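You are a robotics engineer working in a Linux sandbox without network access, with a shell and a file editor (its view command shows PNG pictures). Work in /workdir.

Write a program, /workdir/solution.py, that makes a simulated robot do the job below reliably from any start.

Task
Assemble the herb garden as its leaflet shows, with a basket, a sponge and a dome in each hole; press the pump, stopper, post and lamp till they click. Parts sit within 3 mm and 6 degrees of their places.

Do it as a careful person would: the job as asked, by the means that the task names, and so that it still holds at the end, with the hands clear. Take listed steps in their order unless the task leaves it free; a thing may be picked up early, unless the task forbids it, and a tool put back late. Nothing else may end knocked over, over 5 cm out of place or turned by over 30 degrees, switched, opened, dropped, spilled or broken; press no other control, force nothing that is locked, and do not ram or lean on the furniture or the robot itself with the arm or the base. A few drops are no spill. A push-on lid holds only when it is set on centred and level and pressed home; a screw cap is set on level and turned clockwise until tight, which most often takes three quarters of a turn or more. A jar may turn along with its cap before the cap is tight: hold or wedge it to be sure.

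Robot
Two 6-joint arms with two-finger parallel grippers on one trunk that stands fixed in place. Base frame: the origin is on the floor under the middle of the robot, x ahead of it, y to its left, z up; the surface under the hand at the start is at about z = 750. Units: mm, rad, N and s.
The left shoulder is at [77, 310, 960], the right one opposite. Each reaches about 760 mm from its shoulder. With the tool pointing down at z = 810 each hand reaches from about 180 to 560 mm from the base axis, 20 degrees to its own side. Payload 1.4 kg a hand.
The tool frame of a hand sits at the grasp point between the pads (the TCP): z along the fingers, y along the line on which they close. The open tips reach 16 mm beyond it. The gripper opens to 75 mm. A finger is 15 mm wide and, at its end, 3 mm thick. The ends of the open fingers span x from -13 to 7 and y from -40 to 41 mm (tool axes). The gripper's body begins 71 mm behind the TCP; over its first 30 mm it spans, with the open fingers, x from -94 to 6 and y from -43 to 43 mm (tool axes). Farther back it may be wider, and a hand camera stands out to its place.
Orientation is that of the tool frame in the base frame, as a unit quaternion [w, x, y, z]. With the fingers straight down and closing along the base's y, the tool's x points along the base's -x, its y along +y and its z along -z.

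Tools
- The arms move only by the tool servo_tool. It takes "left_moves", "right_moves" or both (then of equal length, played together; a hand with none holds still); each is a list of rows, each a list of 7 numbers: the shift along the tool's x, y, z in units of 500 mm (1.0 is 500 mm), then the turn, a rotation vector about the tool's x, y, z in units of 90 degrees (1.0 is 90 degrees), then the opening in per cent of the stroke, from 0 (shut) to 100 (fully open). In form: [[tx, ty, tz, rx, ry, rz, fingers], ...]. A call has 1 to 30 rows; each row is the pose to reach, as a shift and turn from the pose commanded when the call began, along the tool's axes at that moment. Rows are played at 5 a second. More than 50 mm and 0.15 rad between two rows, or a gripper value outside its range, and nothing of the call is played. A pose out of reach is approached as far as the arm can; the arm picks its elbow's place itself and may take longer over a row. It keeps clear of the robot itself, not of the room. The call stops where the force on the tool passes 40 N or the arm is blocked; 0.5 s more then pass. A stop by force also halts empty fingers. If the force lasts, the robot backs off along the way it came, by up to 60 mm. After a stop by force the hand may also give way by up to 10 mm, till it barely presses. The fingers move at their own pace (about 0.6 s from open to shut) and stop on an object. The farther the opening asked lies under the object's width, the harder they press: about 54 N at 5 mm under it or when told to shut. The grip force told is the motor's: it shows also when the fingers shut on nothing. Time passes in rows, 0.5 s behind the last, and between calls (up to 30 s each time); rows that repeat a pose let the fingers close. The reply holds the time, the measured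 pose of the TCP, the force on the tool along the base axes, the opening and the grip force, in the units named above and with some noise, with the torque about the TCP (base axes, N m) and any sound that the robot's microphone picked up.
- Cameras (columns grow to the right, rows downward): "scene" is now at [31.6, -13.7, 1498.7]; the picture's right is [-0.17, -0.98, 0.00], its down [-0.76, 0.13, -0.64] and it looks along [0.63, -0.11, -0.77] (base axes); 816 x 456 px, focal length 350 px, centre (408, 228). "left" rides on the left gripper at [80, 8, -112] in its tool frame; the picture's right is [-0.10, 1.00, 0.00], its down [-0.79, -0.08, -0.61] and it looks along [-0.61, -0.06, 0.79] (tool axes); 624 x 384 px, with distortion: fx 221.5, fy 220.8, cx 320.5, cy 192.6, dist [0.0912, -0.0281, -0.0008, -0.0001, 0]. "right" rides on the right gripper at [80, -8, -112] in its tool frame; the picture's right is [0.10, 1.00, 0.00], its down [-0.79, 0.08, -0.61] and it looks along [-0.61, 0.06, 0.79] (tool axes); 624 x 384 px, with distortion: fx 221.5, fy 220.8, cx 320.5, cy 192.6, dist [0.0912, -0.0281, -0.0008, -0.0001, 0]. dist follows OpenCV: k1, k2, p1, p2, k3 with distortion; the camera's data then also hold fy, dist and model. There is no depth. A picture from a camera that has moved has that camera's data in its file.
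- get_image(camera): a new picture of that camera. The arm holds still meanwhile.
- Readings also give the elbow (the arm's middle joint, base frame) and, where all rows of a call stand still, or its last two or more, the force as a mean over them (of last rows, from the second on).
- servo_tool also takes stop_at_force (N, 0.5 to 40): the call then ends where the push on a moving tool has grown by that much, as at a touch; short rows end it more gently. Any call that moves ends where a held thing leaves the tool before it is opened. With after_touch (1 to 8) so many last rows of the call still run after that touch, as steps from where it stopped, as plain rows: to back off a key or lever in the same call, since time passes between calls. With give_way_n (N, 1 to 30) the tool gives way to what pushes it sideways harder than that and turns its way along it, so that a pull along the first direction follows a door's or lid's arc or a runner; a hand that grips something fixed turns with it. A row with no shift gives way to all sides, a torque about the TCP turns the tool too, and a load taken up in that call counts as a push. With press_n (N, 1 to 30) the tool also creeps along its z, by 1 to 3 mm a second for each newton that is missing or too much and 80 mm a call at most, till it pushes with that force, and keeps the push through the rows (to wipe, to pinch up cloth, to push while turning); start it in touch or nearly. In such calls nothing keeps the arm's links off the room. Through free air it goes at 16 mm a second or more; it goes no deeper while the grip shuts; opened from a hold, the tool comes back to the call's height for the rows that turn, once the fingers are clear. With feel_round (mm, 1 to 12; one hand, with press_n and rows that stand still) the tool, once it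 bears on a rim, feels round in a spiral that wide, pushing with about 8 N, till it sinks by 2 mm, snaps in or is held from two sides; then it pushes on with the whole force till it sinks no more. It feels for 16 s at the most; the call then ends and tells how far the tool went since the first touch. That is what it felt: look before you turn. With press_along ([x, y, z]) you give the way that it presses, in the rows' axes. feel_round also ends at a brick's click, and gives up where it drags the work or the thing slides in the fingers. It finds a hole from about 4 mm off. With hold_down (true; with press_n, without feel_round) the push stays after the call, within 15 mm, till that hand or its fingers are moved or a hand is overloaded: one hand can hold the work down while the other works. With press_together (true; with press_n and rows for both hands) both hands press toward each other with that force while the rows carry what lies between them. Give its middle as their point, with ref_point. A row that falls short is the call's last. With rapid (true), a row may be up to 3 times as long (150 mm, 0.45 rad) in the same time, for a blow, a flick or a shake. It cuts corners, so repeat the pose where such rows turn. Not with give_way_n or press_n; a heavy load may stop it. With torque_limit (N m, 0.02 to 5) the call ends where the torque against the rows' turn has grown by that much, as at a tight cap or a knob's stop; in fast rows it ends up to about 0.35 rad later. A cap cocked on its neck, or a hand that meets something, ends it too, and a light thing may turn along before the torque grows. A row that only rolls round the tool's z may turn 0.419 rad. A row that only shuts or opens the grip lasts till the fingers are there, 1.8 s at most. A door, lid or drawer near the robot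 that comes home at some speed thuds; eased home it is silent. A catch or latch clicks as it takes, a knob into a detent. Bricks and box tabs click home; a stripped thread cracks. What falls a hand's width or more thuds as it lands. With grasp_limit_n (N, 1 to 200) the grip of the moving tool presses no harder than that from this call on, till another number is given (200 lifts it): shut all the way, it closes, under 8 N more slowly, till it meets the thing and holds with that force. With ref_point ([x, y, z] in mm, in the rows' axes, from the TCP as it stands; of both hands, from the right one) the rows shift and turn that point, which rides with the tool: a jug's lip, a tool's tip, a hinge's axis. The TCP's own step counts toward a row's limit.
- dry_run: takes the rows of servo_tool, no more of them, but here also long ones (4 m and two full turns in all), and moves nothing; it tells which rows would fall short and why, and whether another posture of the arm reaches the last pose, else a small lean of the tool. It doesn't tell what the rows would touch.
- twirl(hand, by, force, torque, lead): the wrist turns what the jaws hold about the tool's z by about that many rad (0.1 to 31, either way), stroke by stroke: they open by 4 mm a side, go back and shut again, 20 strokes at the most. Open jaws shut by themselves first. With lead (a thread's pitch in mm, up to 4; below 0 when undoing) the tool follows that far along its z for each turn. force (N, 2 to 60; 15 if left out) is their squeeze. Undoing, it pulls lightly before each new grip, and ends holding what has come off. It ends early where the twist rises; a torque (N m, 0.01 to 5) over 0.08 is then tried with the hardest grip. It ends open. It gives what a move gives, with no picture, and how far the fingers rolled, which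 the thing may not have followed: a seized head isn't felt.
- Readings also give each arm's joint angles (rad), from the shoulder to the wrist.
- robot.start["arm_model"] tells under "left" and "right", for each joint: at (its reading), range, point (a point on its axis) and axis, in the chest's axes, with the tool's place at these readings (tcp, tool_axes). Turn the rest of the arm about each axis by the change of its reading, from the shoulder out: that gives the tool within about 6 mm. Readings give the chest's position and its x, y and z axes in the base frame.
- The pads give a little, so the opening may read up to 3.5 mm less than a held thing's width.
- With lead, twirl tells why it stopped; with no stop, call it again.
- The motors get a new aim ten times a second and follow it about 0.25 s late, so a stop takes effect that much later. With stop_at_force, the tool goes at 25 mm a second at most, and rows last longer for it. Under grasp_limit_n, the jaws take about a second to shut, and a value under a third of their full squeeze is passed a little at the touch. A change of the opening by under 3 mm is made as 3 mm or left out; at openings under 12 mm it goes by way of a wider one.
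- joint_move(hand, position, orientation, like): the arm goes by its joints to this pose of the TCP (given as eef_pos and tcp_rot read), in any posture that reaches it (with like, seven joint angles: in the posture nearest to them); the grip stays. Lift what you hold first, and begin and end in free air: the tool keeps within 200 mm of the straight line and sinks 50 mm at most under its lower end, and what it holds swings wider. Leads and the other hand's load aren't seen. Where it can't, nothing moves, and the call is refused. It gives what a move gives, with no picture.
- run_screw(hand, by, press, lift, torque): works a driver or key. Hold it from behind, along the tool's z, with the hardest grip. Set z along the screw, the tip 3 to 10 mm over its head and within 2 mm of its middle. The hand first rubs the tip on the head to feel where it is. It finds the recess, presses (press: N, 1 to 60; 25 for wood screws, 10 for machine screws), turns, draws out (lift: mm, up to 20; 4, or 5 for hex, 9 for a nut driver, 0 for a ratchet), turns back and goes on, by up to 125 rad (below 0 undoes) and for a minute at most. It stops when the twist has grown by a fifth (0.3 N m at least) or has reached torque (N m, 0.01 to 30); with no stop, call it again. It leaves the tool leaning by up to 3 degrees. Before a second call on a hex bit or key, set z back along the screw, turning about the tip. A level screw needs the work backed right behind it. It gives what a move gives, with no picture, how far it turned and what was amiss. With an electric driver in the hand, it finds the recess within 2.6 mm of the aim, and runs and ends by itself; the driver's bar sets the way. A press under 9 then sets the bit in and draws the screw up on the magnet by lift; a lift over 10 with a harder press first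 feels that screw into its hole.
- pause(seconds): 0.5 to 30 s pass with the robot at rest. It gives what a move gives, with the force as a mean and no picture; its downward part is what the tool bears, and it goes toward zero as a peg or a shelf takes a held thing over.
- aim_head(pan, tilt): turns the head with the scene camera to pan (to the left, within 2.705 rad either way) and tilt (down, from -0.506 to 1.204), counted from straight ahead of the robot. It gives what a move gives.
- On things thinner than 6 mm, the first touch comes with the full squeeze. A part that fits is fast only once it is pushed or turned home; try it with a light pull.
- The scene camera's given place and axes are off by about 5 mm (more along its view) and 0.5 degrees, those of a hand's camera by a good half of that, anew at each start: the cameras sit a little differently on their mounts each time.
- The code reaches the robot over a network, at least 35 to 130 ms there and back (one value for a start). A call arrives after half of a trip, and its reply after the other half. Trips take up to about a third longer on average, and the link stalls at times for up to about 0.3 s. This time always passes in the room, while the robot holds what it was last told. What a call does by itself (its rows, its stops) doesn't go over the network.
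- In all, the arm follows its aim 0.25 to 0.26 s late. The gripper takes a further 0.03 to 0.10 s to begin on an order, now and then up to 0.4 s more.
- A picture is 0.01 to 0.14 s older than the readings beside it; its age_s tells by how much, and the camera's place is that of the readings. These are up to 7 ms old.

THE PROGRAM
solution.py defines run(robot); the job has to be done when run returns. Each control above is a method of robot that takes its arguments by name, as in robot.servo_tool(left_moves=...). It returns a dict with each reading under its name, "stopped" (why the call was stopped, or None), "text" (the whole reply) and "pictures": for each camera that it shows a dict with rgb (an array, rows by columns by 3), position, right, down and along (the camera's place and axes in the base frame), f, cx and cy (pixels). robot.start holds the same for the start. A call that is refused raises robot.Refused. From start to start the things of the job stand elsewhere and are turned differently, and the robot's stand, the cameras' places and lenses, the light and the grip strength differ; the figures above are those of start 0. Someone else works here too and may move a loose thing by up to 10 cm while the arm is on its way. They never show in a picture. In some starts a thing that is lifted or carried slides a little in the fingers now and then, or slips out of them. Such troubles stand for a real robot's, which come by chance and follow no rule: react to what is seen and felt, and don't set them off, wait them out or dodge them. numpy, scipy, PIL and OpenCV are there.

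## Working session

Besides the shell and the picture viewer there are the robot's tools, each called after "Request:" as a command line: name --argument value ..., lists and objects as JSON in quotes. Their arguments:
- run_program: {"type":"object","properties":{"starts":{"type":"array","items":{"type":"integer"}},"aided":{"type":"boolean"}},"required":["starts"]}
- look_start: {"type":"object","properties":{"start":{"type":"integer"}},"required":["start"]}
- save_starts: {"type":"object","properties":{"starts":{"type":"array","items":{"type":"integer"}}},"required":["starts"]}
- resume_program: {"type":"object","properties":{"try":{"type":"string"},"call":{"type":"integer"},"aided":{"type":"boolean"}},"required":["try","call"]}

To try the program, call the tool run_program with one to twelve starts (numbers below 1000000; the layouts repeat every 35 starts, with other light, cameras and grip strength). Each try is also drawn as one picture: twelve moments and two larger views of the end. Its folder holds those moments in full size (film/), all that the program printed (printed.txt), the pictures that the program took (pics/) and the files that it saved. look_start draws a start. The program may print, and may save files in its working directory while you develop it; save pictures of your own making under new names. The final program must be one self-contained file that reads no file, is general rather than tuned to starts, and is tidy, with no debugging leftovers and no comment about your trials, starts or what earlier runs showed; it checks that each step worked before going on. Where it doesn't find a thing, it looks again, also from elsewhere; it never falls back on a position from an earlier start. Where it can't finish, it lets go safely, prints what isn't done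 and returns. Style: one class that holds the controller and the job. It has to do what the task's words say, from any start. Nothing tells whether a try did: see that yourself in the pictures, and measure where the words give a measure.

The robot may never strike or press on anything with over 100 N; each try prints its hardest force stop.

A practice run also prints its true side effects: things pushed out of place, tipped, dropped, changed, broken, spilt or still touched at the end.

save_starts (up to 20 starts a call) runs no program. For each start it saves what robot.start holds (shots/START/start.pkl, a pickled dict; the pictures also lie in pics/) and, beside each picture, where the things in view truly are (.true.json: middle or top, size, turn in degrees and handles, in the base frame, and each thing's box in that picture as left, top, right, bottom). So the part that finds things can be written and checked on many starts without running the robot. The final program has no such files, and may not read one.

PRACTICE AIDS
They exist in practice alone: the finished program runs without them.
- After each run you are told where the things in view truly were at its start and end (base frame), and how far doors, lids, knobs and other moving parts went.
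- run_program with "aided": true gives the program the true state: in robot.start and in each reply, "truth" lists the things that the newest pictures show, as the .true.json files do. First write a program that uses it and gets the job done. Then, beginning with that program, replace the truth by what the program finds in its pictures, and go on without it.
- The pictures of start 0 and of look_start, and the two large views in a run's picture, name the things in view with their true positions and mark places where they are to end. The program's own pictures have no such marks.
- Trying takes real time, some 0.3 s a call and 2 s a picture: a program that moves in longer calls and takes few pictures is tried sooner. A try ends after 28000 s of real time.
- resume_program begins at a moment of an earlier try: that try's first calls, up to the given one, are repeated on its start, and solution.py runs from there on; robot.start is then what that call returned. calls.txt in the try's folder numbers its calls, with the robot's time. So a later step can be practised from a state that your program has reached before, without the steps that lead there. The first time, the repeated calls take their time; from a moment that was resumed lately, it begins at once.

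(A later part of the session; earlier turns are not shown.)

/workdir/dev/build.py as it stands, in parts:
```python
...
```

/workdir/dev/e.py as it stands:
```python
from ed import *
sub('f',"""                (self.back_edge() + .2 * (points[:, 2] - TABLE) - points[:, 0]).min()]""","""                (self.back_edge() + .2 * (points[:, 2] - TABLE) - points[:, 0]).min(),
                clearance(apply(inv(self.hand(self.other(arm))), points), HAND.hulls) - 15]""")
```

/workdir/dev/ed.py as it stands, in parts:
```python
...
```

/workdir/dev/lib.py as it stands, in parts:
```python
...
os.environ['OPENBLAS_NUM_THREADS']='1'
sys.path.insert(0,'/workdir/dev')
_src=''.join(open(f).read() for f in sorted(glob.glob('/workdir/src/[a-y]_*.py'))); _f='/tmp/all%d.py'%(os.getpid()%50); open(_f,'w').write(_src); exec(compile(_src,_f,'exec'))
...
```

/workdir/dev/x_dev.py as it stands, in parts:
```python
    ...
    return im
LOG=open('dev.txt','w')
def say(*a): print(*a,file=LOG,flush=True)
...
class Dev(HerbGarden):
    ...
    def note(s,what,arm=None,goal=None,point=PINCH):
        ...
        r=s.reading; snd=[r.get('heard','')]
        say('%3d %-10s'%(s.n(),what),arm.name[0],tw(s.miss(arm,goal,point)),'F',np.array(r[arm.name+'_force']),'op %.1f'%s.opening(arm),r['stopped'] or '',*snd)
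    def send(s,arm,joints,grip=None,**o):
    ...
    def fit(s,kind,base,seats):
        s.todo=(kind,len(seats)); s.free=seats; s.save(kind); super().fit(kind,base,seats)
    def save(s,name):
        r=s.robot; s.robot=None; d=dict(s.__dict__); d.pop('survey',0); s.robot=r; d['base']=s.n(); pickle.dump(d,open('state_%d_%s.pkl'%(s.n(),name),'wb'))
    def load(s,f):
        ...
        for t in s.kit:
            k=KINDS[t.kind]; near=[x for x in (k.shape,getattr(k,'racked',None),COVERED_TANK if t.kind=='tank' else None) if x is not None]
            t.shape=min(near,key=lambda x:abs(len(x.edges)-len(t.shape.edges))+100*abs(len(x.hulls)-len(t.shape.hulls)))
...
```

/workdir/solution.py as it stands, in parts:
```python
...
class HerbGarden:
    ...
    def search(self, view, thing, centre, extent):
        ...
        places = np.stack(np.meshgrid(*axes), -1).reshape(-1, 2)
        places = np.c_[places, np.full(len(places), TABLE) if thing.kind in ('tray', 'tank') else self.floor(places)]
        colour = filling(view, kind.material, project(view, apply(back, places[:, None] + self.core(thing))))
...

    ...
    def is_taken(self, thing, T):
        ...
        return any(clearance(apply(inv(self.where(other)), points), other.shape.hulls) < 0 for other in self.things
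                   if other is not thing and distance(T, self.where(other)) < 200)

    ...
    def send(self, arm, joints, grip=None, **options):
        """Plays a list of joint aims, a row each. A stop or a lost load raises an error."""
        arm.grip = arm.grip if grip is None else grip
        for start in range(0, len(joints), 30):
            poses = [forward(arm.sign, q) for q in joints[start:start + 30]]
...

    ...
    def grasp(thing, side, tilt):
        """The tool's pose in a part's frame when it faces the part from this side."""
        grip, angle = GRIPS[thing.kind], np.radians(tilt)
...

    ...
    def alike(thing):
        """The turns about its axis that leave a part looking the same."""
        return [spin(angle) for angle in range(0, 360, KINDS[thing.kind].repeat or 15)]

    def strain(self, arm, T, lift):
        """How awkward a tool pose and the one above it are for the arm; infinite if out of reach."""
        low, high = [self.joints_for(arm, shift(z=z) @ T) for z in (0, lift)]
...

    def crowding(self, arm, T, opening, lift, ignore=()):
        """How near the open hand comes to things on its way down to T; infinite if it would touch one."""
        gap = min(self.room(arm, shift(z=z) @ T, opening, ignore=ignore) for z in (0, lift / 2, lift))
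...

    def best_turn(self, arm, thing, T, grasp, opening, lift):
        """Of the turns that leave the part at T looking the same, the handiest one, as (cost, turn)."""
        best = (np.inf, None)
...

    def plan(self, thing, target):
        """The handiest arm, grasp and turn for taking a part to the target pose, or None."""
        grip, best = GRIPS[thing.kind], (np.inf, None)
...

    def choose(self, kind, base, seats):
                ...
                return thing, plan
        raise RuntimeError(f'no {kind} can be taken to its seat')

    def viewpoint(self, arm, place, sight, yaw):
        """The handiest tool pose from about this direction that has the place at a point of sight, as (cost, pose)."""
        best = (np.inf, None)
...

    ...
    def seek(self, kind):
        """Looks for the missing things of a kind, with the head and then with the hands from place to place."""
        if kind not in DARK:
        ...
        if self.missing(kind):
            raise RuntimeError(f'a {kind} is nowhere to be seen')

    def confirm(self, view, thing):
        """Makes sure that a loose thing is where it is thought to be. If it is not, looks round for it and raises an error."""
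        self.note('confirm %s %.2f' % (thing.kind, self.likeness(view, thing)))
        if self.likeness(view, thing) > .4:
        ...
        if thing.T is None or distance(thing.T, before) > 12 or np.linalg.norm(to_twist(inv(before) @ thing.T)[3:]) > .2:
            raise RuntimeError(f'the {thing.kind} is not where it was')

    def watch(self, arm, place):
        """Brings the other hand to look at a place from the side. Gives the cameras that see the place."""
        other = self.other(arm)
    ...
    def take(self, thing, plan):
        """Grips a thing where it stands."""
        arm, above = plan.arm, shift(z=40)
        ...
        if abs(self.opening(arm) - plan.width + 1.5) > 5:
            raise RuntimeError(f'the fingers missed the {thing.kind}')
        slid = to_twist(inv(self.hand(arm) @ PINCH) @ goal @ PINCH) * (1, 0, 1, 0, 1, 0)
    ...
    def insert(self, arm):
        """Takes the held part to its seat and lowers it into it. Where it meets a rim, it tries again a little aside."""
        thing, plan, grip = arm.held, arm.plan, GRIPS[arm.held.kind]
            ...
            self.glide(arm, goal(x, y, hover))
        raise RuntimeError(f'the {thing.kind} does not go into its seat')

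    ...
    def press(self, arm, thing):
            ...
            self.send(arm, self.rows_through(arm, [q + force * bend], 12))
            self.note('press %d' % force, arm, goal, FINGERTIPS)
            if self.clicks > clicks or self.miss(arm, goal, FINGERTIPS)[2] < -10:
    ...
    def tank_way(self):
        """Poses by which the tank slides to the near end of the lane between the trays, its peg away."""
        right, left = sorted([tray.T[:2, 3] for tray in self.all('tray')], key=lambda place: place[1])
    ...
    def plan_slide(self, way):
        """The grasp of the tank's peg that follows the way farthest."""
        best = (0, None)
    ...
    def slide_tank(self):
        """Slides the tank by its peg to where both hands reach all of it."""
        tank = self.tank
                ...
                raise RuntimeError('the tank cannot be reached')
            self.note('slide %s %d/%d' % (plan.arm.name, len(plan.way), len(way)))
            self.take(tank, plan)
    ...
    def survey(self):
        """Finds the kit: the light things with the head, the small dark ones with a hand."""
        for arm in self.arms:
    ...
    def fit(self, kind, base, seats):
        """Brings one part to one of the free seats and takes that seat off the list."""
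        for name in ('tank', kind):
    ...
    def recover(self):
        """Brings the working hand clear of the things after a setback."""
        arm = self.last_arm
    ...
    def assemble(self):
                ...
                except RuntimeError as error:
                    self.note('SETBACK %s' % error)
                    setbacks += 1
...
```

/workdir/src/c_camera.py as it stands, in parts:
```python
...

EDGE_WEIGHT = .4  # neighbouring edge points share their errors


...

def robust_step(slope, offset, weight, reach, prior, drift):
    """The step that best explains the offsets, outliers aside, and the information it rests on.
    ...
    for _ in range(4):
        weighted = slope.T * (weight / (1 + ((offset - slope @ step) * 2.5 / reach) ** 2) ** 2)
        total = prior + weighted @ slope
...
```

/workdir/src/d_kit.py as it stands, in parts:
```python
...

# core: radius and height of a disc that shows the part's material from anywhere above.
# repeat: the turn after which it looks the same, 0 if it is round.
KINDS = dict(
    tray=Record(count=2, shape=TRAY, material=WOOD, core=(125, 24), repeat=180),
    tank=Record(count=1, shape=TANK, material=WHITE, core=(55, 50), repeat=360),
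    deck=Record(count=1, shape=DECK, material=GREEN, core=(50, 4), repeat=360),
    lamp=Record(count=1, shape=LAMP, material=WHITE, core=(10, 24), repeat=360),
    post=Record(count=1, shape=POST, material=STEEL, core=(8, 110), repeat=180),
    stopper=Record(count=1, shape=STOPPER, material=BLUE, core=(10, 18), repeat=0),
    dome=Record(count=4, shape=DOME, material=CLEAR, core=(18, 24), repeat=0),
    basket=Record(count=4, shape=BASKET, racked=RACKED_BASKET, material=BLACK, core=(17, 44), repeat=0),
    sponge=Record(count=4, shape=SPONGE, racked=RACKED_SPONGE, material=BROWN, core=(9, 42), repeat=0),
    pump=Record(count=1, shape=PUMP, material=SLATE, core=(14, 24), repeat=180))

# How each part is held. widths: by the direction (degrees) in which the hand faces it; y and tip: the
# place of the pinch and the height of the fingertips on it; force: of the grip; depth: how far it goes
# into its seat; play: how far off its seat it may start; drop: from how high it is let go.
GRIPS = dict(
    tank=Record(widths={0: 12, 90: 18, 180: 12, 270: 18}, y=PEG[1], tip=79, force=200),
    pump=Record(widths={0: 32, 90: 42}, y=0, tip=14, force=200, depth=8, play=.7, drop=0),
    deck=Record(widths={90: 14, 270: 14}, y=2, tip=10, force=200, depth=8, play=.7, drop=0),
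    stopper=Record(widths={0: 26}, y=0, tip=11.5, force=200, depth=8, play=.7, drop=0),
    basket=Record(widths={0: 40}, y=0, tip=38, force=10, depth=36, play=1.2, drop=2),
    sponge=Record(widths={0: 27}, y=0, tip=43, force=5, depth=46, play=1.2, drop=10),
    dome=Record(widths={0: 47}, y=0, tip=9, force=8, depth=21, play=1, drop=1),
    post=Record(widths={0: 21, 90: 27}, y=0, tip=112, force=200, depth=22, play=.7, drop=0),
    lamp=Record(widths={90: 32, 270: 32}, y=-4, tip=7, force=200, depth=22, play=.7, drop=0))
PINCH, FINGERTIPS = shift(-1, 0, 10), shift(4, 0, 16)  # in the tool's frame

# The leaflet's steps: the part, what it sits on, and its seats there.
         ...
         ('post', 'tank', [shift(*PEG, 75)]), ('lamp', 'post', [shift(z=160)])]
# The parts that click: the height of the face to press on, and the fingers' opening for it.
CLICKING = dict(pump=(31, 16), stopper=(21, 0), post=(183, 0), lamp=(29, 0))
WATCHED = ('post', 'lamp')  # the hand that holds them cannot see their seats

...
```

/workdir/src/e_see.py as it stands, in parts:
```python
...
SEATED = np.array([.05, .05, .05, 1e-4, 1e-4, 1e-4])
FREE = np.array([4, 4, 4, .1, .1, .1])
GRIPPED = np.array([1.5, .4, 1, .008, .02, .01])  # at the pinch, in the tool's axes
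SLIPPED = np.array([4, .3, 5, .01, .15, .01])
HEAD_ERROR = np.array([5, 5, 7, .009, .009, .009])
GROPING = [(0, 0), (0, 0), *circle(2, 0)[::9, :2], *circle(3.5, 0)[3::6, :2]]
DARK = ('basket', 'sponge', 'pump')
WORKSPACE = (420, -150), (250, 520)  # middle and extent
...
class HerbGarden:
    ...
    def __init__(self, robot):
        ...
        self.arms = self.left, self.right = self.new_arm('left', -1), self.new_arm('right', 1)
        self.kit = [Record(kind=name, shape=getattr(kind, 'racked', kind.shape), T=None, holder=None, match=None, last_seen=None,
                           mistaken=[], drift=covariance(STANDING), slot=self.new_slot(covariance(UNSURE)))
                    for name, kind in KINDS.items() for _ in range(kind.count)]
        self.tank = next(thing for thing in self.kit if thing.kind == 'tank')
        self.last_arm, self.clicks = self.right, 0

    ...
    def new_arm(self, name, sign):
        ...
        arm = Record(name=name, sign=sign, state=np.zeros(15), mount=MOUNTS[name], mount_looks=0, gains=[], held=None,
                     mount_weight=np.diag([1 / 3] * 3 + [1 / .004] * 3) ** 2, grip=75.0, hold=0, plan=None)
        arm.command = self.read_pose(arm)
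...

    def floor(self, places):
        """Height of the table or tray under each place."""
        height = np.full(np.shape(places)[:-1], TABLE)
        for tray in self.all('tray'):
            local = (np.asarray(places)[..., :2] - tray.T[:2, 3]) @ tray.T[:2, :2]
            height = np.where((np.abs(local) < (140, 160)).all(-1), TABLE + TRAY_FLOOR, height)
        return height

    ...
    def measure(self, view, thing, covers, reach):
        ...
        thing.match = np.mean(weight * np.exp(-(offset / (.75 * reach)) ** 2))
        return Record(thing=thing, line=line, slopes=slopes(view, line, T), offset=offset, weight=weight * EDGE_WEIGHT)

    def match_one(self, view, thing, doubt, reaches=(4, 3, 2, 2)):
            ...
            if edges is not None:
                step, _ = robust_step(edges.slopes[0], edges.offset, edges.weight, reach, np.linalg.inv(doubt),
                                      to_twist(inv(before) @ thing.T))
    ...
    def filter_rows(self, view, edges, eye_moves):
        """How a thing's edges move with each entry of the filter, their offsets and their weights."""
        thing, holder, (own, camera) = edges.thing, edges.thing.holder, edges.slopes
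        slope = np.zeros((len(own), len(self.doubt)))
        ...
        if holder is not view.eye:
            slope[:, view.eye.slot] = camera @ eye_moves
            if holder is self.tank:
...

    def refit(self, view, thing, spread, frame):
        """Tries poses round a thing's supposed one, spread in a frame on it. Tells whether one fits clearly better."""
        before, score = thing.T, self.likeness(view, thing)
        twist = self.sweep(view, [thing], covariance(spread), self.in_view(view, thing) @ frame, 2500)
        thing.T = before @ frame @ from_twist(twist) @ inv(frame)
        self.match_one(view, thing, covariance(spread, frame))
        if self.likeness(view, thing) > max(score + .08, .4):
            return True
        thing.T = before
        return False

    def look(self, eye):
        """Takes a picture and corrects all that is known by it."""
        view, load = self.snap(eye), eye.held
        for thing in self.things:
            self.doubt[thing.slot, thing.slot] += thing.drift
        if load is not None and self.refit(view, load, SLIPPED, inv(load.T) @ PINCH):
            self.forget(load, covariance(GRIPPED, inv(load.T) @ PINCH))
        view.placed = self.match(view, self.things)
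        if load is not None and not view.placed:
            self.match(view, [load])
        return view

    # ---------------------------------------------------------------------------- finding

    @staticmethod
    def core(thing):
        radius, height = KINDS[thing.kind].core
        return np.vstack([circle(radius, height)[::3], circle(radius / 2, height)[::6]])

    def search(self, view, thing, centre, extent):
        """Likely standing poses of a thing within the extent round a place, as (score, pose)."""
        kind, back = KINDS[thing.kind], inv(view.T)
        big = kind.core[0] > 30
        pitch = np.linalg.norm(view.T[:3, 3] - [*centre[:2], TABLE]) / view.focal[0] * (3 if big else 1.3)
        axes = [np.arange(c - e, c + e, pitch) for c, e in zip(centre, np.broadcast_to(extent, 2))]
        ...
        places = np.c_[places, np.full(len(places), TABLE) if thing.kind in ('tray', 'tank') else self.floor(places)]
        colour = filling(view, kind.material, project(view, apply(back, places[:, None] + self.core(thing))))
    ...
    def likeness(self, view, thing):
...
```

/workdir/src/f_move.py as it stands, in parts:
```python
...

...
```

```bash
cd /workdir; rm -rf src_old2; cp -r src src_old2; cd dev; cat > e1.py <<'E'
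from ed import *
# ---- kit
between('d',"# core: radius and height","PINCH, FINGERTIPS",'''# core: radius and height of a disc that shows the part's material from anywhere above.
# repeat: the turn after which it looks the same, 0 if it is round.
KINDS = dict(
    tray=Record(count=2, shape=TRAY, material=WOOD, core=(125, 24), repeat=180),
    tank=Record(count=1, shape=TANK, material=WHITE, core=(55, 50), repeat=360),
    deck=Record(count=1, shape=DECK, material=GREEN, core=(50, 4), repeat=360),
    lamp=Record(count=1, shape=LAMP, material=WHITE, core=(10, 24), repeat=360),
    post=Record(count=1, shape=POST, material=STEEL, core=(8, 110), repeat=180),
    stopper=Record(count=1, shape=STOPPER, material=BLUE, core=(10, 18), repeat=0),
    dome=Record(count=4, shape=DOME, material=CLEAR, core=(18, 24), repeat=0),
    basket=Record(count=4, shape=BASKET, material=BLACK, core=(17, 44), repeat=0),
    sponge=Record(count=4, shape=SPONGE, material=BROWN, core=(9, 42), repeat=0),
    pump=Record(count=1, shape=PUMP, material=SLATE, core=(14, 24), repeat=180))
RACKED = dict(basket=RACKED_BASKET, sponge=RACKED_SPONGE)

# How each part is held. widths: by the direction (degrees) in which the hand faces it; y and tip: the place
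# of the pinch and the height of the fingertips on it; force: of the grip; play: how far off its seat it may start.
# Heights over the seat: rim, where it may catch; low, to which it is lowered; proud, up to which it counts as in.
GRIPS = dict(
    tank=Record(widths={0: 12, 90: 18, 180: 12, 270: 18}, y=PEG[1], tip=79, force=200),
    pump=Record(widths={0: 32, 90: 42}, y=0, tip=14, force=200, play=.7, rim=7, low=-2, proud=4.5),
    deck=Record(widths={90: 14, 270: 14}, y=2, tip=10, force=200, play=.6, rim=7, low=-4, proud=2.2),
    stopper=Record(widths={0: 26}, y=0, tip=11.5, force=200, play=.7, rim=8, low=-1, proud=5),
    basket=Record(widths={0: 40}, y=0, tip=38, force=10, play=1.2, rim=36, low=2, proud=6),
    sponge=Record(widths={0: 27}, y=0, tip=43, force=5, play=1.2, rim=46, low=10, proud=6),
    dome=Record(widths={0: 47}, y=0, tip=9, force=8, play=.8, rim=13, low=1, proud=6),
    post=Record(widths={0: 21, 90: 27}, y=0, tip=112, force=200, play=.7, rim=22, low=3, proud=12),
    lamp=Record(widths={90: 32, 270: 32}, y=-4, tip=7, force=200, play=.7, rim=22, low=4, proud=14))
''')
between('d',"# The parts that click","WATCHED =",'''CLICKING = ('pump', 'stopper', 'post', 'lamp')
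# The height of the face on which a part is pressed, and the fingers' opening for it.
PRESSED = dict(pump=(30, 16), deck=(27, 0), stopper=(20, 0), post=(182, 0), lamp=(28, 0))
''')
sub('c',"EDGE_WEIGHT = .4  # neighbouring edge points share their errors","""EDGE_WEIGHT = .4  # neighbouring edge points share their errors
EDGE_BIAS = 1.2  # pixels by which blur and glare may swell or shrink a thing all round""")
sub('c',"def robust_step(",'''def trusted(weight, misfit, reach):
    return weight / (1 + (misfit * 2.5 / reach) ** 2) ** 2


def robust_step(''')
sub('c',"weighted = slope.T * (weight / (1 + ((offset - slope @ step) * 2.5 / reach) ** 2) ** 2)","weighted = slope.T * trusted(weight, offset - slope @ step, reach)")
# ---- seeing
between('e',"FREE = np","HEAD_ERROR",'''FREE = np.array([4, 4, 4, .1, .1, .1])
# Those of a held part, at the pinch: y runs from finger to finger and z upward.
GRIPPED = np.array([1.2, .4, 1.2, .008, .02, .01])
CREEPING = np.array([.1, .05, .7, .001, .008, .002])  # from one picture to the next
SLIPPED = np.array([.8, .2, 5, .004, .08, .004])
''')
sub('e',"GROPING = [(0, 0), (0, 0), *circle(2, 0)[::9, :2], *circle(3.5, 0)[3::6, :2]]","GROPING = [(0, 0), (0, 0), *circle(1.8, 0)[::9, :2]]")
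between('e',"        self.kit = [Record","        self.tank = next",'''        self.kit = [Record(kind=name, shape=RACKED.get(name, kind.shape), material=kind.material, core=kind.core,
                           T=None, holder=None, match=None, last_seen=None, mistaken=[],
                           drift=covariance(STANDING), slot=self.new_slot(covariance(UNSURE)))
                    for name, kind in KINDS.items() for _ in range(kind.count)]
''')
sub('e','''        """Height of the table or tray under each place."""
        height = np.full(np.shape(places)[:-1], TABLE)
        for tray in self.all('tray'):
            local = (np.asarray(places)[..., :2] - tray.T[:2, 3]) @ tray.T[:2, :2]
            height = np.where((np.abs(local) < (140, 160)).all(-1), TABLE + TRAY_FLOOR, height)
''','''        """Height of the table, tray, tank floor or deck under each place."""
        height = np.full(np.shape(places)[:-1], TABLE)
        floors = [(tray.T, (140, 160), TRAY_FLOOR) for tray in self.all('tray')]
        floors += [(tank.T, (116, 63), 6 if tank.shape is TANK else 74) for tank in self.all('tank')]
        for T, extent, z in floors:
            local = (np.asarray(places)[..., :2] - T[:2, 3]) @ T[:2, :2]
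            height = np.where((np.abs(local) < extent).all(-1), TABLE + z, height)
''')
sub('e','''        return Record(thing=thing, line=line, slopes=slopes(view, line, T), offset=offset, weight=weight * EDGE_WEIGHT)
''','''        trust = trusted(weight * EDGE_WEIGHT, offset, reach) + 1e-9
        swelling = (1 - (1 + EDGE_BIAS ** 2 * trust.sum()) ** -.5) * trust / trust.sum()
        own, camera, offset = [rows - swelling @ rows for rows in (*slopes(view, line, T), offset)]
        return Record(thing=thing, line=line, own=own, camera=camera, offset=offset, weight=weight * EDGE_WEIGHT)
''')
sub('e',"robust_step(edges.slopes[0], edges.offset","robust_step(edges.own, edges.offset")
sub('e',"thing, holder, (own, camera) = edges.thing, edges.thing.holder, edges.slopes","thing, holder, own = edges.thing, edges.thing.holder, edges.own")
sub('e',"= camera @ eye_moves","= edges.camera @ eye_moves")
between('e',"    def refit(","    # ---------------------------------------------------------------------------- finding",'''    def refit(self, view, thing, spread, frame):
        """Tries poses round a thing's supposed one, spread in a frame on it. Tells whether one fits clearly better."""
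        def shown():
            return len(self.trace(view, thing, self.in_view(view, thing), self.covers(view)).points) + 1
        before, score, count = thing.T, self.likeness(view, thing), shown()
        twist = self.sweep(view, [thing], covariance(spread), self.in_view(view, thing) @ frame, 2500)
        thing.T = before @ frame @ from_twist(twist) @ inv(frame)
        self.match_one(view, thing, covariance(spread, frame))
        surprise = np.linalg.norm(to_twist(inv(before @ frame) @ thing.T @ frame) / spread)
        if self.likeness(view, thing) * min(1, shown() / count) ** .5 > max(score + .07 + .02 * surprise, .4):
            return True
        thing.T = before
        return False

    def look(self, eye):
        """Takes a picture and corrects all that is known by it."""
        view, load = self.snap(eye), eye.held
        for thing in self.things:
            self.doubt[thing.slot, thing.slot] += thing.drift
        if load is not None and self.refit(view, load, SLIPPED, eye.pinch):
            self.forget(load, covariance(GRIPPED, eye.pinch))
        if not self.match(view, self.things) and load is not None:
            self.match(view, [load])
        return view

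''')
sub('e',"radius, height = KINDS[thing.kind].core\n        return np.vstack","radius, height = thing.core\n        return np.vstack")
sub('e',"""        kind, back = KINDS[thing.kind], inv(view.T)
        big = kind.core[0] > 30
""","""        back, big = inv(view.T), thing.core[0] > 30
""")
sub('e',"filling(view, kind.material, project","filling(view, thing.material, project")
sub('e',"range(0, kind.repeat or 1,","range(0, KINDS[thing.kind].repeat or 1,")
sub('e',"filling(view, KINDS[thing.kind].material, pixels)","filling(view, thing.material, pixels)")
sub('e',"radius, height = KINDS[thing.kind].core\n        points","radius, height = thing.core\n        points")
sub('e',"            if not self.is_taken(thing, T) and all(distance(T, other) > 15 for other in thing.mistaken):",
 "            mistaken = view.eye is self.head and any(distance(T, other) < 15 for other in thing.mistaken)\n            if not mistaken and not self.is_taken(thing, T):")
sub('e',"grip=75.0, hold=0, plan=None)","grip=75.0, hold=0, pinch=None, plan=None)")
# ---- moving
sub('f','''(self.back_edge() + .2 * (points[:, 2] - TABLE) - points[:, 0]).min(),
                clearance(apply(inv(self.hand(self.other(arm))), points), HAND.hulls) - 15]
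''','''(self.back_edge() + .2 * (points[:, 2] - TABLE) - points[:, 0]).min()]
        if not among(self.other(arm), ignore):
            gaps.append(clearance(apply(inv(self.hand(self.other(arm))), points), HAND.hulls) - 15)
''')
between('f',"        wanted, best = min(18","        (self.send_shaking if",'''        ends, best = [(T, self.room(arm, T, opening, load) - 2) for T in (start, goal)], (-np.inf, None)

        def slack(T):
            return self.room(arm, T, opening, load) - min(25, *[gap + .25 * distance(T, end) for end, gap in ends])
        for height in (0, 860, 890, 920, 950, 990, 1030, 1070):
            corners = [self.raised(arm, T, height) for T in (start, goal) if T[2, 3] < height] + [self.joints_for(arm, goal)]
            least = min(slack(self.true_pose(arm, q)) for q in self.rows_through(arm, corners, 20)[1:])
            best = max(best, (least - height / 1000, corners), key=first)
            if least >= 0:
                break
''')
E
python3 e1.py
cat > /workdir/src/g_hands.py <<'E'

    # ---------------------------------------------------------------------------- planning

    @staticmethod
    def grasp(thing, side, tilt):
        """The tool's pose in a part's frame when it faces the part from this side."""
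        grip, angle = GRIPS[thing.kind], np.radians(tilt)
        return shift(0, grip.y, grip.tip + 6 * np.cos(angle) + 7 * abs(np.sin(angle))) @ tool(side, tilt) @ inv(PINCH)

    @staticmethod
    def alike(thing):
        """The turns about its axis that leave a part looking the same."""
        return [spin(angle) for angle in range(0, 360, KINDS[thing.kind].repeat or 15)]

    @staticmethod
    def bearing(arm, place):
        """Direction from the shoulder to a place, in degrees."""
        return np.degrees(np.arctan2(*(place - shoulder(arm.sign))[1::-1]))

    def strain(self, arm, T, lift):
        """How awkward a tool pose and the one above it are for the arm; infinite if out of reach."""
        low, high = [self.joints_for(arm, shift(z=z) @ T) for z in (0, lift)]
        free = min(leeway(low), leeway(high))
        cramped = max(0, 220 - np.linalg.norm((apply(T, -WRIST_TO_TOOL[:3, 3]) - shoulder(arm.sign))[:2])) / 20
        return np.inf if free < .08 else 30 * max(0, .35 - free) + abs(low[5]) + 2 * abs(low[4] - np.pi / 2) + cramped

    def crowding(self, arm, T, opening, lift, ignore=()):
        """How near the open hand comes to things on its way down to T; infinite if it would touch one."""
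        gap = min(self.room(arm, shift(z=z) @ T, opening, ignore=[*ignore, self.other(arm)]) for z in (0, lift / 2, lift))
        return np.inf if gap < 1 else max(0, 7 - gap)

    def best_turn(self, arm, thing, T, grasp, opening, lift):
        """Of the turns that leave the part at T looking the same, the handiest one, as (cost, turn)."""
        best = (np.inf, None)
        for cost, turned in sorted([(self.strain(arm, T @ turned @ grasp, lift), turned) for turned in self.alike(thing)],
                                   key=first):
            if cost < best[0]:
                best = min(best, (cost + self.crowding(arm, T @ turned @ grasp, opening, lift, [thing]), turned), key=first)
        return best

    def seat_turn(self, arm, thing, target, grasp, width):
        grip = GRIPS[thing.kind]
        return self.best_turn(arm, thing, shift(z=max(grip.low, 0)) @ target, grasp, width + 12, grip.rim + 30)

    def plan(self, thing, target):
        """The handiest arm, grasp and turn for taking a part to the target pose, or None."""
        best = (np.inf, None)
        for tilt, arm, (side, width) in itertools.product(range(0, 50, 6), self.arms, GRIPS[thing.kind].widths.items()):
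            cost, grasp = tilt / 6 + (arm is not self.last_arm), self.grasp(thing, side, tilt)
            if cost < best[0]:
                taking, before = self.best_turn(arm, thing, self.where(thing), grasp, width + 16, 45)
                if cost + taking < best[0]:
                    putting, after = self.seat_turn(arm, thing, target, grasp, width)
                    if cost + taking + putting < best[0]:
                        best = cost + taking + putting, Record(arm=arm, grasp=before @ grasp, width=width, turn=after @ inv(before))
        return best[1]

    def choose(self, kind, base, seats):
        """The next loose part, its seat and the plan for it.

        A part that lies on the tank goes first, then the side of the last arm; far seats go before near ones.
        """
        side = self.last_arm.sign
        loose = sorted(self.loose(kind), key=lambda thing: (distance(thing.T, self.tank.T) > 150, side * thing.T[1, 3]))
        for thing, seat in itertools.product(loose, sorted(seats, key=lambda seat: (self.where(base) @ seat)[:2, 3] @ (-1, side))):
            plan = self.plan(thing, self.where(base) @ seat)
            if plan is not None:
                plan.base, plan.seat = base, seat
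                return thing, plan
        raise RuntimeError(f'no {kind} can be taken to its seat')

    def plan_press(self, thing):
        """The handiest arm for pressing on a seated part, and the tool's pose in the part's frame."""
        (top, opening), best = PRESSED[thing.kind], (np.inf, None, None)
        for tilt, arm, yaw in itertools.product(range(0, 45, 5), self.arms, range(0, 360, 30)):
            touch = shift(z=top) @ tool(yaw, tilt) @ inv(FINGERTIPS)
            cost = tilt / 4 + 2 * (arm is not self.last_arm) + self.strain(arm, self.where(thing) @ touch, 40)
            if cost < best[0]:
                best = min(best, (cost + self.crowding(arm, self.where(thing) @ touch, opening, 40, [thing]), arm, touch), key=first)
        if best[1] is None:
            raise RuntimeError(f'the {thing.kind} cannot be reached')
        return best[1:]

    def viewpoint(self, arm, place, sight, yaw, ignore=()):
        """The handiest tool pose from about this direction that has the place at a point of sight, as (cost, pose)."""
        best = (np.inf, None)
        for tilt, off in itertools.product((12, 22, 34, 46), (0, -20, 20, -40, 40)):
            T = pose(place) @ tool(yaw + off, tilt) @ inv(sight)
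            cost = tilt / 10 + abs(off) / 10 + self.strain(arm, T, 0)
            if cost < best[0] and self.room(arm, T, 75, ignore=ignore) > 25:
                best = cost, T
        return best

    # ---------------------------------------------------------------------------- looking

    def peer(self, place):
        """Looks at a place with the free hand that gets there best, else with the head."""
        options = [(*self.viewpoint(arm, place, AHEAD, self.bearing(arm, place), self.arms), arm)
                   for arm in self.arms if arm.held is None]
        _, T, arm = min(options, key=first)
        if T is None:
            return self.overview()
        self.use(arm)
        self.travel(arm, T, grip=75)
        return self.look(arm)

    def overview(self):
        for arm in self.arms:
            self.park(arm)
        return self.look(self.head)

    def seek(self, kind):
        """Looks for the missing things of a kind, with the head and then with the hands from place to place."""
        if kind not in DARK:
            self.discover(self.overview(), [kind], [WORKSPACE])
        last = [thing.last_seen[:2, 3] for thing in self.missing(kind) if thing.last_seen is not None]
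        places = last + [tray.T[:2, 3] for tray in self.all('tray')][::-1]
        around = itertools.product((260, 400, 540), range(-600, 400, 190))
        for place in places + sorted(map(np.array, around), key=lambda other: np.linalg.norm(other - (places or [0])[0])):
            if self.missing(kind):
                self.discover(self.peer(np.r_[place, TABLE + 50]), [kind], [(place, 170)])
        if self.missing(kind):
            raise RuntimeError(f'a {kind} is nowhere to be seen')

    def confirm(self, view, thing):
        """Makes sure that a loose thing is where it is thought to be. If it is not, looks round for it and raises an error."""
        self.note('confirm %s %.2f' % (thing.kind, self.likeness(view, thing)))
        if self.likeness(view, thing) > .4:
            return
        before = thing.T
        self.loosen(thing, None)
        self.discover(view, [thing.kind], [(before[:2, 3], 130)])
        if thing.T is None:
            thing.mistaken.append(before)
        if thing.T is None or distance(thing.T, before) > 12 or np.linalg.norm(to_twist(inv(before) @ thing.T)[3:]) > .2:
            raise RuntimeError(f'the {thing.kind} is not where it was')

    def check_tank(self, eyes):
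        """Looks with these cameras and makes sure that the tank has stayed in its place."""
        for eye in eyes:
            view = self.look(eye)
            matches = [thing.match for thing in (self.tank, *self.all('deck'))
                       if thing.match is not None and among(self.tank, (thing, thing.holder))]
            if max(matches, default=1) < .4 and not (eye.held and eye.held.kind in WATCHED):
                self.confirm(view, self.tank)

    def watch(self, arm, place):
        """Brings the other hand to look at a place from the side. Gives the cameras that see the place."""
        other = self.other(arm)
        T = self.viewpoint(other, place, BETWEEN_FINGERS, 80 * other.sign)[1]
        if T is None:
            return [arm, self.head]
        self.travel(other, T, grip=75)
        return [arm, other, self.head]

    def astray(self, view, thing):
        """The pose in which a view shows a part out of its seat, or None if it sits there."""
        seated, middle = thing.T, shift(z=thing.core[1])
        self.refit(view, thing, FREE, middle)
        seen, likeness = self.where(thing), self.likeness(view, thing)
        off, thing.T = to_twist(inv(seated @ middle) @ thing.T @ middle), seated
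        self.note('seated %s %.2f -> %.2f %s %s' % (thing.kind, self.likeness(view, thing), likeness, off[:3], np.degrees(off[3:])))
        tipped = np.hypot(*off[3:5]) * thing.core[0] * (thing.kind == 'deck')
        return seen if likeness < .3 or np.hypot(*off[:2]) > 4 or off[2] + tipped > GRIPS[thing.kind].proud else None

    # ---------------------------------------------------------------------------- handling

    def take(self, thing, plan):
        """Grips a thing where it stands."""
        arm, above = plan.arm, shift(z=40)
        self.use(arm)
        self.travel(arm, above @ thing.T @ plan.grasp, shake=True, grip=min(75, plan.width + 20))
        for _ in range(3):
            self.confirm(self.look(arm), thing)
            goal = thing.T @ plan.grasp
            if np.linalg.norm(self.miss(arm, above @ goal)[:2]) < 5:
                break
            self.settle(arm, above @ goal, 2)
        self.glide(arm, goal, exact=True)
        self.note('down', arm, goal)
        if self.miss(arm, goal)[2] > 10:
            raise RuntimeError(f'the fingers met something over the {thing.kind}')
        self.squeeze(arm, 0, GRIPS[thing.kind].force)
        if abs(self.opening(arm) - plan.width) > 6:
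            raise RuntimeError(f'the fingers missed the {thing.kind}')
        slid = to_twist(inv(self.hand(arm) @ PINCH) @ goal @ PINCH) * (1, 0, 1, 0, 1, 0)
        plan.origin, thing.T = thing.T, PINCH @ from_twist(slid) @ inv(PINCH) @ inv(plan.grasp)
        thing.holder, arm.held, arm.hold, arm.plan = arm, thing, self.opening(arm), plan
        pinch = inv(thing.T) @ PINCH
        arm.pinch = pose(pinch[:3, 3]) @ spin(heading(pinch @ spin(90)) - 90)
        self.forget(thing, covariance(GRIPPED, arm.pinch))
        thing.drift = covariance(CREEPING, arm.pinch)
        if thing.kind in RACKED:
            thing.shape = KINDS[thing.kind].shape

    def let_go(self, arm, height=40):
        self.relax(arm)
        self.loosen(arm.held, self.where(arm.held))
        self.squeeze(arm, min(75, arm.hold + 15))
        self.rise(arm, height)

    def put_back(self, arm):
        """Sets the held part down where it was taken from."""
        thing, place = arm.held, arm.plan.origin
        self.travel(arm, shift(z=35) @ place @ inv(thing.T), shake=True)
        self.look(arm)
        self.settle(arm, shift(z=25) @ place @ inv(thing.T), 1.2, thing.T)
        self.glide(arm, place @ inv(thing.T))
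        self.let_go(arm)

    def insert(self, arm):
        """Takes the held part to its seat and lowers it into it. Where it meets a rim, it tries again a little aside."""
        thing, plan, grip = arm.held, arm.plan, GRIPS[arm.held.kind]
        hover, eyes = grip.rim + 9, [arm]
        stages = [(grip.rim - 10, grip.rim - 3)] * (grip.rim > 20) + [(grip.low, max(grip.proud, grip.low + 6))]

        def goal(x, y, z):
            return shift(x, y, z) @ self.where(plan.base) @ plan.seat @ plan.turn @ inv(thing.T)

        def within_reach():
            if self.strain(arm, goal(0, 0, 0), hover + 15) == np.inf:
                self.put_back(arm)
                raise RuntimeError(f'the seat of the {thing.kind} is out of reach')
        within_reach()
        self.travel(arm, goal(0, 0, hover + 15), shake=True)
        if thing.kind in WATCHED:
            eyes = self.watch(arm, apply(self.where(plan.base) @ plan.seat, (0, 0, grip.rim)))
        self.check_tank(eyes)
        for x, y in GROPING:
            for _ in range(3):
                self.settle(arm, goal(x, y, hover), grip.play, thing.T)
                self.check_tank(eyes)
                self.note('hover', arm, goal(x, y, hover), thing.T)
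                if np.hypot(*self.miss(arm, goal(x, y, hover), thing.T)[:2]) < 1.5 * grip.play:
                    break
            for z, limit in stages:
                self.glide(arm, goal(x, y, z))
                self.note('in %d' % z, arm, goal(x, y, 0), thing.T)
                if self.miss(arm, goal(x, y, 0), thing.T)[2] > limit + 3 * (thing.kind == 'deck' and x + y != 0):
                    break
            else:
                return
            self.glide(arm, goal(x, y, hover))
        raise RuntimeError(f'the {thing.kind} does not go into its seat')

    def leave_seated(self, arm):
        """Lets go of the inserted part. Gives the height over its seat at which it was left."""
        thing, seat = arm.held, self.where(arm.plan.base) @ arm.plan.seat
        height = self.where(thing)[2, 3] - seat[2, 3]
        self.let_go(arm, 85 if thing.kind == 'post' else 40)
        thing.T, thing.holder, thing.drift = inv(self.tank.T) @ seat, self.tank, covariance(SEATED)
        self.forget(thing, covariance([.7, .7, .05, 1e-4, 1e-4, .005]))
        return float(np.clip(height, 0, GRIPS[thing.kind].proud))

    def press(self, thing, height):
        """Presses with the fingertips on a part that stands this high in its seat, harder and harder until it clicks."""
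        arm, touch = self.plan_press(thing)
        self.use(arm)
        self.travel(arm, shift(z=height + 25) @ self.where(thing) @ touch, shake=True, grip=PRESSED[thing.kind][1])
        self.look(arm)
        goal, clicks, down = self.where(thing) @ touch, self.clicks, np.array([0, 0, -1])
        self.settle(arm, shift(z=height + 10) @ goal, 1.5, FINGERTIPS)
        self.glide(arm, shift(z=height) @ goal)
        load = np.r_[down, np.cross(goal[:3, :3] @ FINGERTIPS[:3, 3], down)]
        bend = jacobian(arm.sign, self.joints_for(arm, goal)).T @ load / STIFFNESS
        for force in (4, 10, 15, 19, 23, 27, 31, 35)[:None if thing.kind in CLICKING else 3]:
            q = self.joints_for(arm, shift(z=np.clip(self.miss(arm, goal, FINGERTIPS)[2], 0, height)) @ goal)
            self.send(arm, self.rows_through(arm, [q + force * bend], 12))
            self.note('press %d' % force, arm, goal, FINGERTIPS)
            if self.clicks > clicks or self.miss(arm, goal, FINGERTIPS)[2] < -10:
                break
        self.send(arm, self.rows_through(arm, [q], 10))
        self.glide(arm, shift(z=height + 30) @ goal)

    def secure(self, thing, height):
        """Makes sure that a part sits in its seat, clicked home if it is one that clicks. Else it counts as loose again."""
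        def loose_clicker():
            return thing.kind in CLICKING and self.clicks <= CLICKING.index(thing.kind)
        seen = self.astray(self.look(self.last_arm), thing)
        near = seen is None or np.linalg.norm((seen - self.where(thing))[:2, 3]) < 4
        for _ in range(2):
            if near and loose_clicker():
                self.press(thing, height)
        if thing.kind == 'deck' and near and seen is not None:
            self.press(thing, 4)
        if thing.kind in CLICKING and not loose_clicker():
            return
        if seen is not None or loose_clicker():
            seen = self.astray(self.peer(apply(self.where(thing), (0, 0, thing.core[1]))), thing)
        if seen is not None or loose_clicker():
            self.loosen(thing, self.where(thing) if seen is None else seen)
            raise RuntimeError(f'the {thing.kind} does not sit in its seat')

    # ---------------------------------------------------------------------------- the tank

    def tank_way(self):
        """Poses by which the tank slides to the near end of the lane between the trays, its peg away."""
        right, left = sorted([tray.T[:2, 3] for tray in self.all('tray')], key=lambda place: place[1])
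        near, lane = max(left[0] - 105, 270), (left[1] + right[1]) / 2
        now = np.r_[self.tank.T[:2, 3], wrap(heading(self.tank.T) + 90)]
        stops = [now, (near, lane + 22, 0)]
        if abs(now[2]) > 20:
            stops[1:1] = [(max(near, 340), lane, now[2]), (max(near, 340), lane, 0)]
        way = [point for a, b in zip(stops, stops[1:])
               for point in np.linspace(a, b, int(np.linalg.norm(np.subtract(a, b) * (1, 1, 2)) / 15) + 2)[1:]]
        return [shift(x, y, TABLE) @ spin(yaw - 90) for x, y, yaw in way]

    def plan_slide(self, way):
        """The grasp of the tank's peg that follows the way farthest."""
        best = (0, None)
        for tilt, arm, (side, width) in itertools.product(range(0, 50, 8), self.arms, GRIPS['tank'].widths.items()):
            grasp, ignore = self.grasp(self.tank, side, tilt), [self.tank, self.other(arm)]
            cost = self.strain(arm, self.tank.T @ grasp, 40)
            if cost < np.inf and self.crowding(arm, self.tank.T @ grasp, 35, 40) < np.inf:
                reached = list(itertools.takewhile(lambda T: self.strain(arm, T @ grasp, 40) < np.inf
                                                   and self.room(arm, T @ grasp, 35, ignore=ignore) > 4, way))
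                gain = len(reached) - (cost + tilt / 8) / 20
                best = max(best, (gain, Record(arm=arm, grasp=grasp, width=width, way=reached)), key=first)
        return best[1]

    def slide_tank(self):
        """Slides the tank by its peg to where both hands reach all of it."""
        tank = self.tank
        for _ in range(5):
            way = self.tank_way()
            if distance(tank.T, way[-1]) < 22 and abs(wrap(heading(tank.T) + 90)) < 7:
                return
            plan = self.plan_slide(way)
            if plan is None:
                return
            self.note('slide %s %d/%d' % (plan.arm.name, len(plan.way), len(way)))
            self.take(tank, plan)
            arm, goal = plan.arm, plan.way[-1] @ inv(tank.T)
            self.send(arm, self.rows_through(arm, [self.joints_for(arm, T @ inv(tank.T)) for T in plan.way], 12))
            for _ in range(2):
                self.send(arm, self.rows_through(arm, [self.aim(arm) + .8 * (self.joints_for(arm, goal) - self.joints(arm))], 8))
                self.note('slid', arm, goal, tank.T)
            self.leave_tank(arm)
            self.confirm(self.look(arm), tank)

    def leave_tank(self, arm):
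        self.let_go(arm)
        self.loosen(self.tank, shift(*self.tank.T[:2, 3], TABLE) @ spin(heading(self.tank.T)))

    # ----------------------------------------------------------------------------- the job

    def survey(self):
        """Finds the kit: the light things with the head, the small dark ones with a hand."""
        for arm in self.arms:
            self.park(arm)
        scene = self.snap(self.head)
        self.discover(scene, [kind for kind in KINDS if kind not in DARK])
        self.match(scene, self.things)
        for kind in ('tray', 'tank'):
            if self.missing(kind):
                self.seek(kind)
        for arm in (self.right, self.left):
            self.use(arm)
            self.travel(arm, shift(330, self.tank.T[1, 3] - 130 * arm.sign, 940) @ tool(15 * arm.sign, 15), shake=True)
            self.look(arm)
        for tray in self.all('tray'):
            if any(distance(tray.T, dome.T) < 200 for dome in self.all('dome')):
                self.discover(self.peer(tray.T[:3, 3] + (75, 0, 60)), RACKED, [(tray.T[:2, 3], 145)])
        self.discover(scene, ['pump'])

    def fit(self, kind, base, seats):
        """Brings one part to one of the free seats and takes that seat off the list."""
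        for name in ('tank', kind):
            if self.missing(name):
                self.seek(name)
        arm = next((arm for arm in self.arms if arm.held is not None), None)
        if arm is None:
            if kind != 'lamp':
                self.slide_tank()
            thing, plan = self.choose(kind, self.all(base)[0], seats)
            self.take(thing, plan)
            arm = plan.arm
            self.rise(arm)
        self.use(arm)
        self.look(arm)
        thing = arm.held
        self.insert(arm)
        self.secure(thing, self.leave_seated(arm))
        if kind == 'deck':
            self.tank.shape, self.tank.material, self.tank.core = COVERED_TANK, GREEN, (50, TANK_RIM)
        seats[:] = [seat for seat in seats if seat is not arm.plan.seat]

    def recover(self):
        """Brings the working hand clear of the things after a setback."""
        arm = self.last_arm
        if arm.held is self.tank:
            self.leave_tank(arm)
        else:
            self.relax(arm)
            if arm.held is None:
                self.squeeze(arm, min(75, self.opening(arm) + 15))
            self.rise(arm, 25)

    def persist(self, action, *arguments):
        """Does a thing, again after each setback up to a limit. Tells whether it was done."""
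        for attempt in range(5):
            try:
                if attempt:
                    self.recover()
                action(*arguments)
                return True
            except (RuntimeError, self.robot.Refused) as error:
                self.note('SETBACK %s' % error)
                self.trouble = error
        return False

    def withdraw(self):
        """Sets down what is still held and takes both hands clear."""
        for arm in self.arms:
            if arm.held is not None:
                self.use(arm)
                self.put_back(arm)
        for arm in self.arms:
            self.park(arm)

    def assemble(self):
        todo = [(kind, base, list(seats)) for kind, base, seats in STEPS]
        going = self.persist(self.survey)
        for kind, base, seats in todo:
            while going and seats:
                going = self.persist(self.fit, kind, base, seats)
        if not going:
            print(f'Not done: {", ".join(f"{len(seats)} {kind}" for kind, _, seats in todo if seats)} ({self.trouble}).')
        self.persist(self.withdraw)
E
python3 - <<'E'
import sys; sys.path.insert(0,'/workdir/dev')
from ed import *
sub('e',"    def floor(self",'''    def loose(self, kind):
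        return [thing for thing in self.all(kind) if thing.holder is None]

    def floor(self''')
sub('e',"self.last_arm, self.clicks = self.right, 0","self.last_arm, self.clicks, self.trouble = self.right, 0, None")
E
```

```text
(no output)
```

```bash
cd /workdir/dev; cat > e2.py <<'E'
from ed import *
between('d',"# Heights over the seat: rim","PINCH, FINGERTIPS",'''# Heights over the seat: hover, from which it is lowered; stages, each an aim and the height that it must then
# be under; proud, up to which it counts as in its seat.
GRIPS = dict(
    tank=Record(widths={0: 12, 90: 18, 180: 12, 270: 18}, y=PEG[1], tip=79, force=200),
    pump=Record(widths={0: 32, 90: 42}, y=0, tip=14, force=200, play=.7, hover=16, stages=[(-2, 4.5)], proud=4.5),
    deck=Record(widths={90: 14, 270: 14}, y=2, tip=10, force=200, play=.6, hover=16, stages=[(-4, 6)], proud=2.5),
    stopper=Record(widths={0: 26}, y=0, tip=11.5, force=200, play=.7, hover=17, stages=[(-1, 5)], proud=5),
    basket=Record(widths={0: 40}, y=0, tip=38, force=10, play=1.2, hover=45, stages=[(26, 33), (2, 8)], proud=6),
    sponge=Record(widths={0: 27}, y=0, tip=43, force=5, play=1.2, hover=55, stages=[(36, 43), (10, 16)], proud=6),
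    dome=Record(widths={0: 47}, y=0, tip=9, force=8, play=.8, hover=22, stages=[(1, 7)], proud=6),
    post=Record(widths={0: 21, 90: 27}, y=0, tip=112, force=200, play=.7, hover=31, stages=[(12, 19), (3, 12)], proud=12),
    lamp=Record(widths={90: 32, 270: 32}, y=-4, tip=7, force=200, play=.7, hover=31, stages=[(12, 19), (5, 15)], proud=15))
''')
sub('g',"shift(z=max(grip.low, 0)) @ target, grasp, width + 12, grip.rim + 30)","shift(z=max(grip.stages[-1][0], 0)) @ target, grasp, width + 12, grip.hover + 20)")
sub('g',"""        hover, eyes = grip.rim + 9, [arm]
        stages = [(grip.rim - 10, grip.rim - 3)] * (grip.rim > 20) + [(grip.low, max(grip.proud, grip.low + 6))]
""","        hover, eyes = grip.hover, [arm]\n")
between('g',"\n        def within_reach","        self.travel(arm, goal(0, 0, hover + 15)",'''        if self.strain(arm, goal(0, 0, 0), hover + 15) == np.inf:
            self.put_back(arm)
            raise RuntimeError(f'the seat of the {thing.kind} is out of reach')
''')
sub('g',"(0, 0, grip.rim)))","(0, 0, 22)))")
between('g',"            for z, limit in stages:","            else:\n                return",'''            for z, limit in grip.stages:
                self.glide(arm, goal(x, y, z))
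                self.note('in %d' % z, arm, goal(x, y, 0), thing.T)
                miss = self.miss(arm, goal(x, y, 0), thing.T)
                if miss[2] > limit or thing.kind == 'deck' and np.hypot(*miss[3:5]) > .015:
                    break
''')
between('g',"    def leave_seated","    def press(",'''    def leave_seated(self, arm):
        """Lets go of the inserted part, which from now on counts as sitting in its seat."""
        thing, seat = arm.held, self.where(arm.plan.base) @ arm.plan.seat
        height = np.clip(self.where(thing)[2, 3] - seat[2, 3], 0, GRIPS[thing.kind].proud)
        self.let_go(arm, 85 if thing.kind == 'post' else 40)
        thing.T, thing.holder, thing.drift = inv(self.tank.T) @ seat, self.tank, covariance(SEATED)
        self.forget(thing, covariance([.7, .7, .05, 1e-4, 1e-4, .005]))
        self.placed = Record(thing=thing, seat=arm.plan.seat, height=height)

''')
between('g',"    def secure(","    # ---------------------------------------------------------------------------- the tank",'''    def clicked(self, thing):
        return self.clicks > CLICKING.index(thing.kind)

    def secure(self, seats):
        """Checks the part just placed and presses it home. Takes its seat off the list, or counts it as loose again."""
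        thing, height = self.placed.thing, self.placed.height
        seen = self.astray(self.look(self.last_arm), thing)
        if seen is not None:
            seen = self.astray(self.peer(apply(self.where(thing), (0, 0, thing.core[1]))), thing)
        centred = seen is None or np.linalg.norm((seen - self.where(thing))[:2, 3]) < 4
        if centred and thing.kind in CLICKING:
            for _ in range(2):
                if not self.clicked(thing):
                    self.press(thing, height)
            seen = None if self.clicked(thing) else self.where(thing) @ shift(z=height)
        elif centred and seen is not None and thing.kind in PRESSED:
            self.press(thing, height)
            seen = self.astray(self.look(self.last_arm), thing)
        if seen is not None:
            self.note('ASTRAY')
            self.loosen(thing, seen)
            return
        seats[:] = [seat for seat in seats if seat is not self.placed.seat]
        if thing.kind == 'deck':
            self.tank.shape, self.tank.material, self.tank.core = COVERED_TANK, GREEN, (50, TANK_RIM)

''')
between('g',"        thing = arm.held\n        self.insert(arm)","    def recover",'''        self.insert(arm)
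        self.leave_seated(arm)

''')
sub('g','"""Brings one part to one of the free seats and takes that seat off the list."""','"""Brings one part to one of the free seats."""')
sub('g','''after a setback."""
        arm = self.last_arm''','''after a setback."""
        arm = self.last_moved''')
between('g',"        for attempt in range(5):\n            try:","    def withdraw",'''        for _ in range(5):
            try:
                if self.trouble is not None:
                    self.recover()
                action(*arguments)
                self.trouble = None
                return True
            except (RuntimeError, self.robot.Refused) as error:
                self.note('SETBACK %s' % error)
                self.trouble = error
        return False

''')
between('g',"        going = self.persist(self.survey)",None,'''        going = self.persist(self.survey)
        for kind, base, seats in todo:
            for _ in range(len(seats) + 4):
                if going and seats:
                    going = self.persist(self.fit, kind, base, seats) and self.persist(self.secure, seats)
            going = going and not seats
        if not going:
            left = ', '.join(f'{len(seats)} x {kind}' for kind, _, seats in todo if seats)
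            print(f'Not done: {left} ({self.trouble or "a part does not stay in its seat"}).')
        self.persist(self.withdraw)
''')
sub('g',"< .4 and not (eye.held and eye.held.kind in WATCHED):","< .4 and eye is not self.head and not (eye.held and eye.held.kind in WATCHED):")
sub('g',"[self.tank, self.other(arm)]","[self.tank, self.other(arm), *seated]")
sub('g',"""        best = (0, None)
        for tilt, arm""","""        best, seated = (0, None), [thing for thing in self.things if thing.holder is self.tank]
        for tilt, arm""")
sub('g',"ignore=ignore) > 4, way))","ignore=ignore) > 12, way))")
sub('e',"self.last_arm, self.clicks, self.trouble = self.right, 0, None","self.last_arm = self.last_moved = self.right\n        self.clicks, self.placed, self.trouble = 0, None, None")
sub('f',"        arm.grip = arm.grip if grip is None else grip\n","        arm.grip, self.last_moved = arm.grip if grip is None else grip, arm\n")
between('e',"    def floor(self","        for T, extent, z in floors",'''    def floor(self, places, tanks=()):
        """Height of the table or tray under each place, or of the floor or deck of a given tank."""
        height = np.full(np.shape(places)[:-1], TABLE)
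        floors = [(tray.T, (140, 160), TRAY_FLOOR) for tray in self.all('tray')]
        floors += [(tank.T, (116, 63), 6 if tank.shape is TANK else 74) for tank in tanks]
''')
sub('e',"else self.floor(places)]","else self.floor(places, self.all('tank'))]")
sub('e',"if other is not thing and distance(T, self.where(other)) < 200)","if not among(thing, (other, other.holder)) and distance(T, self.where(other)) < 200)")
sub('d',"PINCH, FINGERTIPS","PINCH, FINGERTIPS")
s=open('x_dev.py').read()
s=s.replace("""'op %.1f'%s.opening(arm),r['stopped'] or '',*snd)""","""'op %.1f'%s.opening(arm),r['stopped'] or '',*snd,s.err(arm.held))
    def true(s,t):
        c=apply(s.where(t),CENTRE[t.kind]); m=[np.array(x['centre']) for x in s.robot.truth or [] if t.kind==x['name'].split()[-1] or t.kind=='lamp' and 'lamp' in x['name'] and 'post' not in x['name']]
        return min([c-x for x in m],key=np.linalg.norm) if m else None
    def err(s,t):
        if t is None or not s.robot.truth or t is s.tank: return ''
        a,b=s.true(t),s.true(s.tank)
        return '' if a is None or b is None else 'ERR %s'%(a-b)
    def astray(s,v,t):
        r=super().astray(v,t); say('    true seat-part',s.err(t)); return r""")
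s=s.replace("LOG=open","CENTRE=dict(tank=(0,15,48.5),pump=(0,0,21),deck=(0,0,13.5),stopper=(0,0,10),basket=(0,0,24),sponge=(0,0,27.5),dome=(0,0,18),post=(0,0,91),lamp=(0,-46.3,14))\nLOG=open")
s=s.replace("near=[x for x in (k.shape,getattr(k,'racked',None)","near=[x for x in (k.shape,RACKED.get(t.kind)")
s=s.replace("super().fit(kind,base,seats)","super().fit(kind,base,seats)\n    def plan_press(s,t):\n        a,T=super().plan_press(t); A=s.where(t)@T; say('%3d PRESS'%s.n(),t.kind,a.name,'yaw %.0f tilt %.0f'%(wrap(heading(A)+180),180-lean(A))); return a,T")
open('x_dev.py','w').write(s)
E
python3 e2.py; grep -n "CLICKING =\|PRESSED =" ../src/d_kit.py; python3 build.py x_dev.py x_1.py; python3 -m pyflakes ../solution.py 2>/dev/null | head
```

```text
70:CLICKING = ('pump', 'stopper', 'post', 'lamp')
72:PRESSED = dict(pump=(30, 16), deck=(27, 0), stopper=(20, 0), post=(182, 0), lamp=(28, 0))
1563 lines
```

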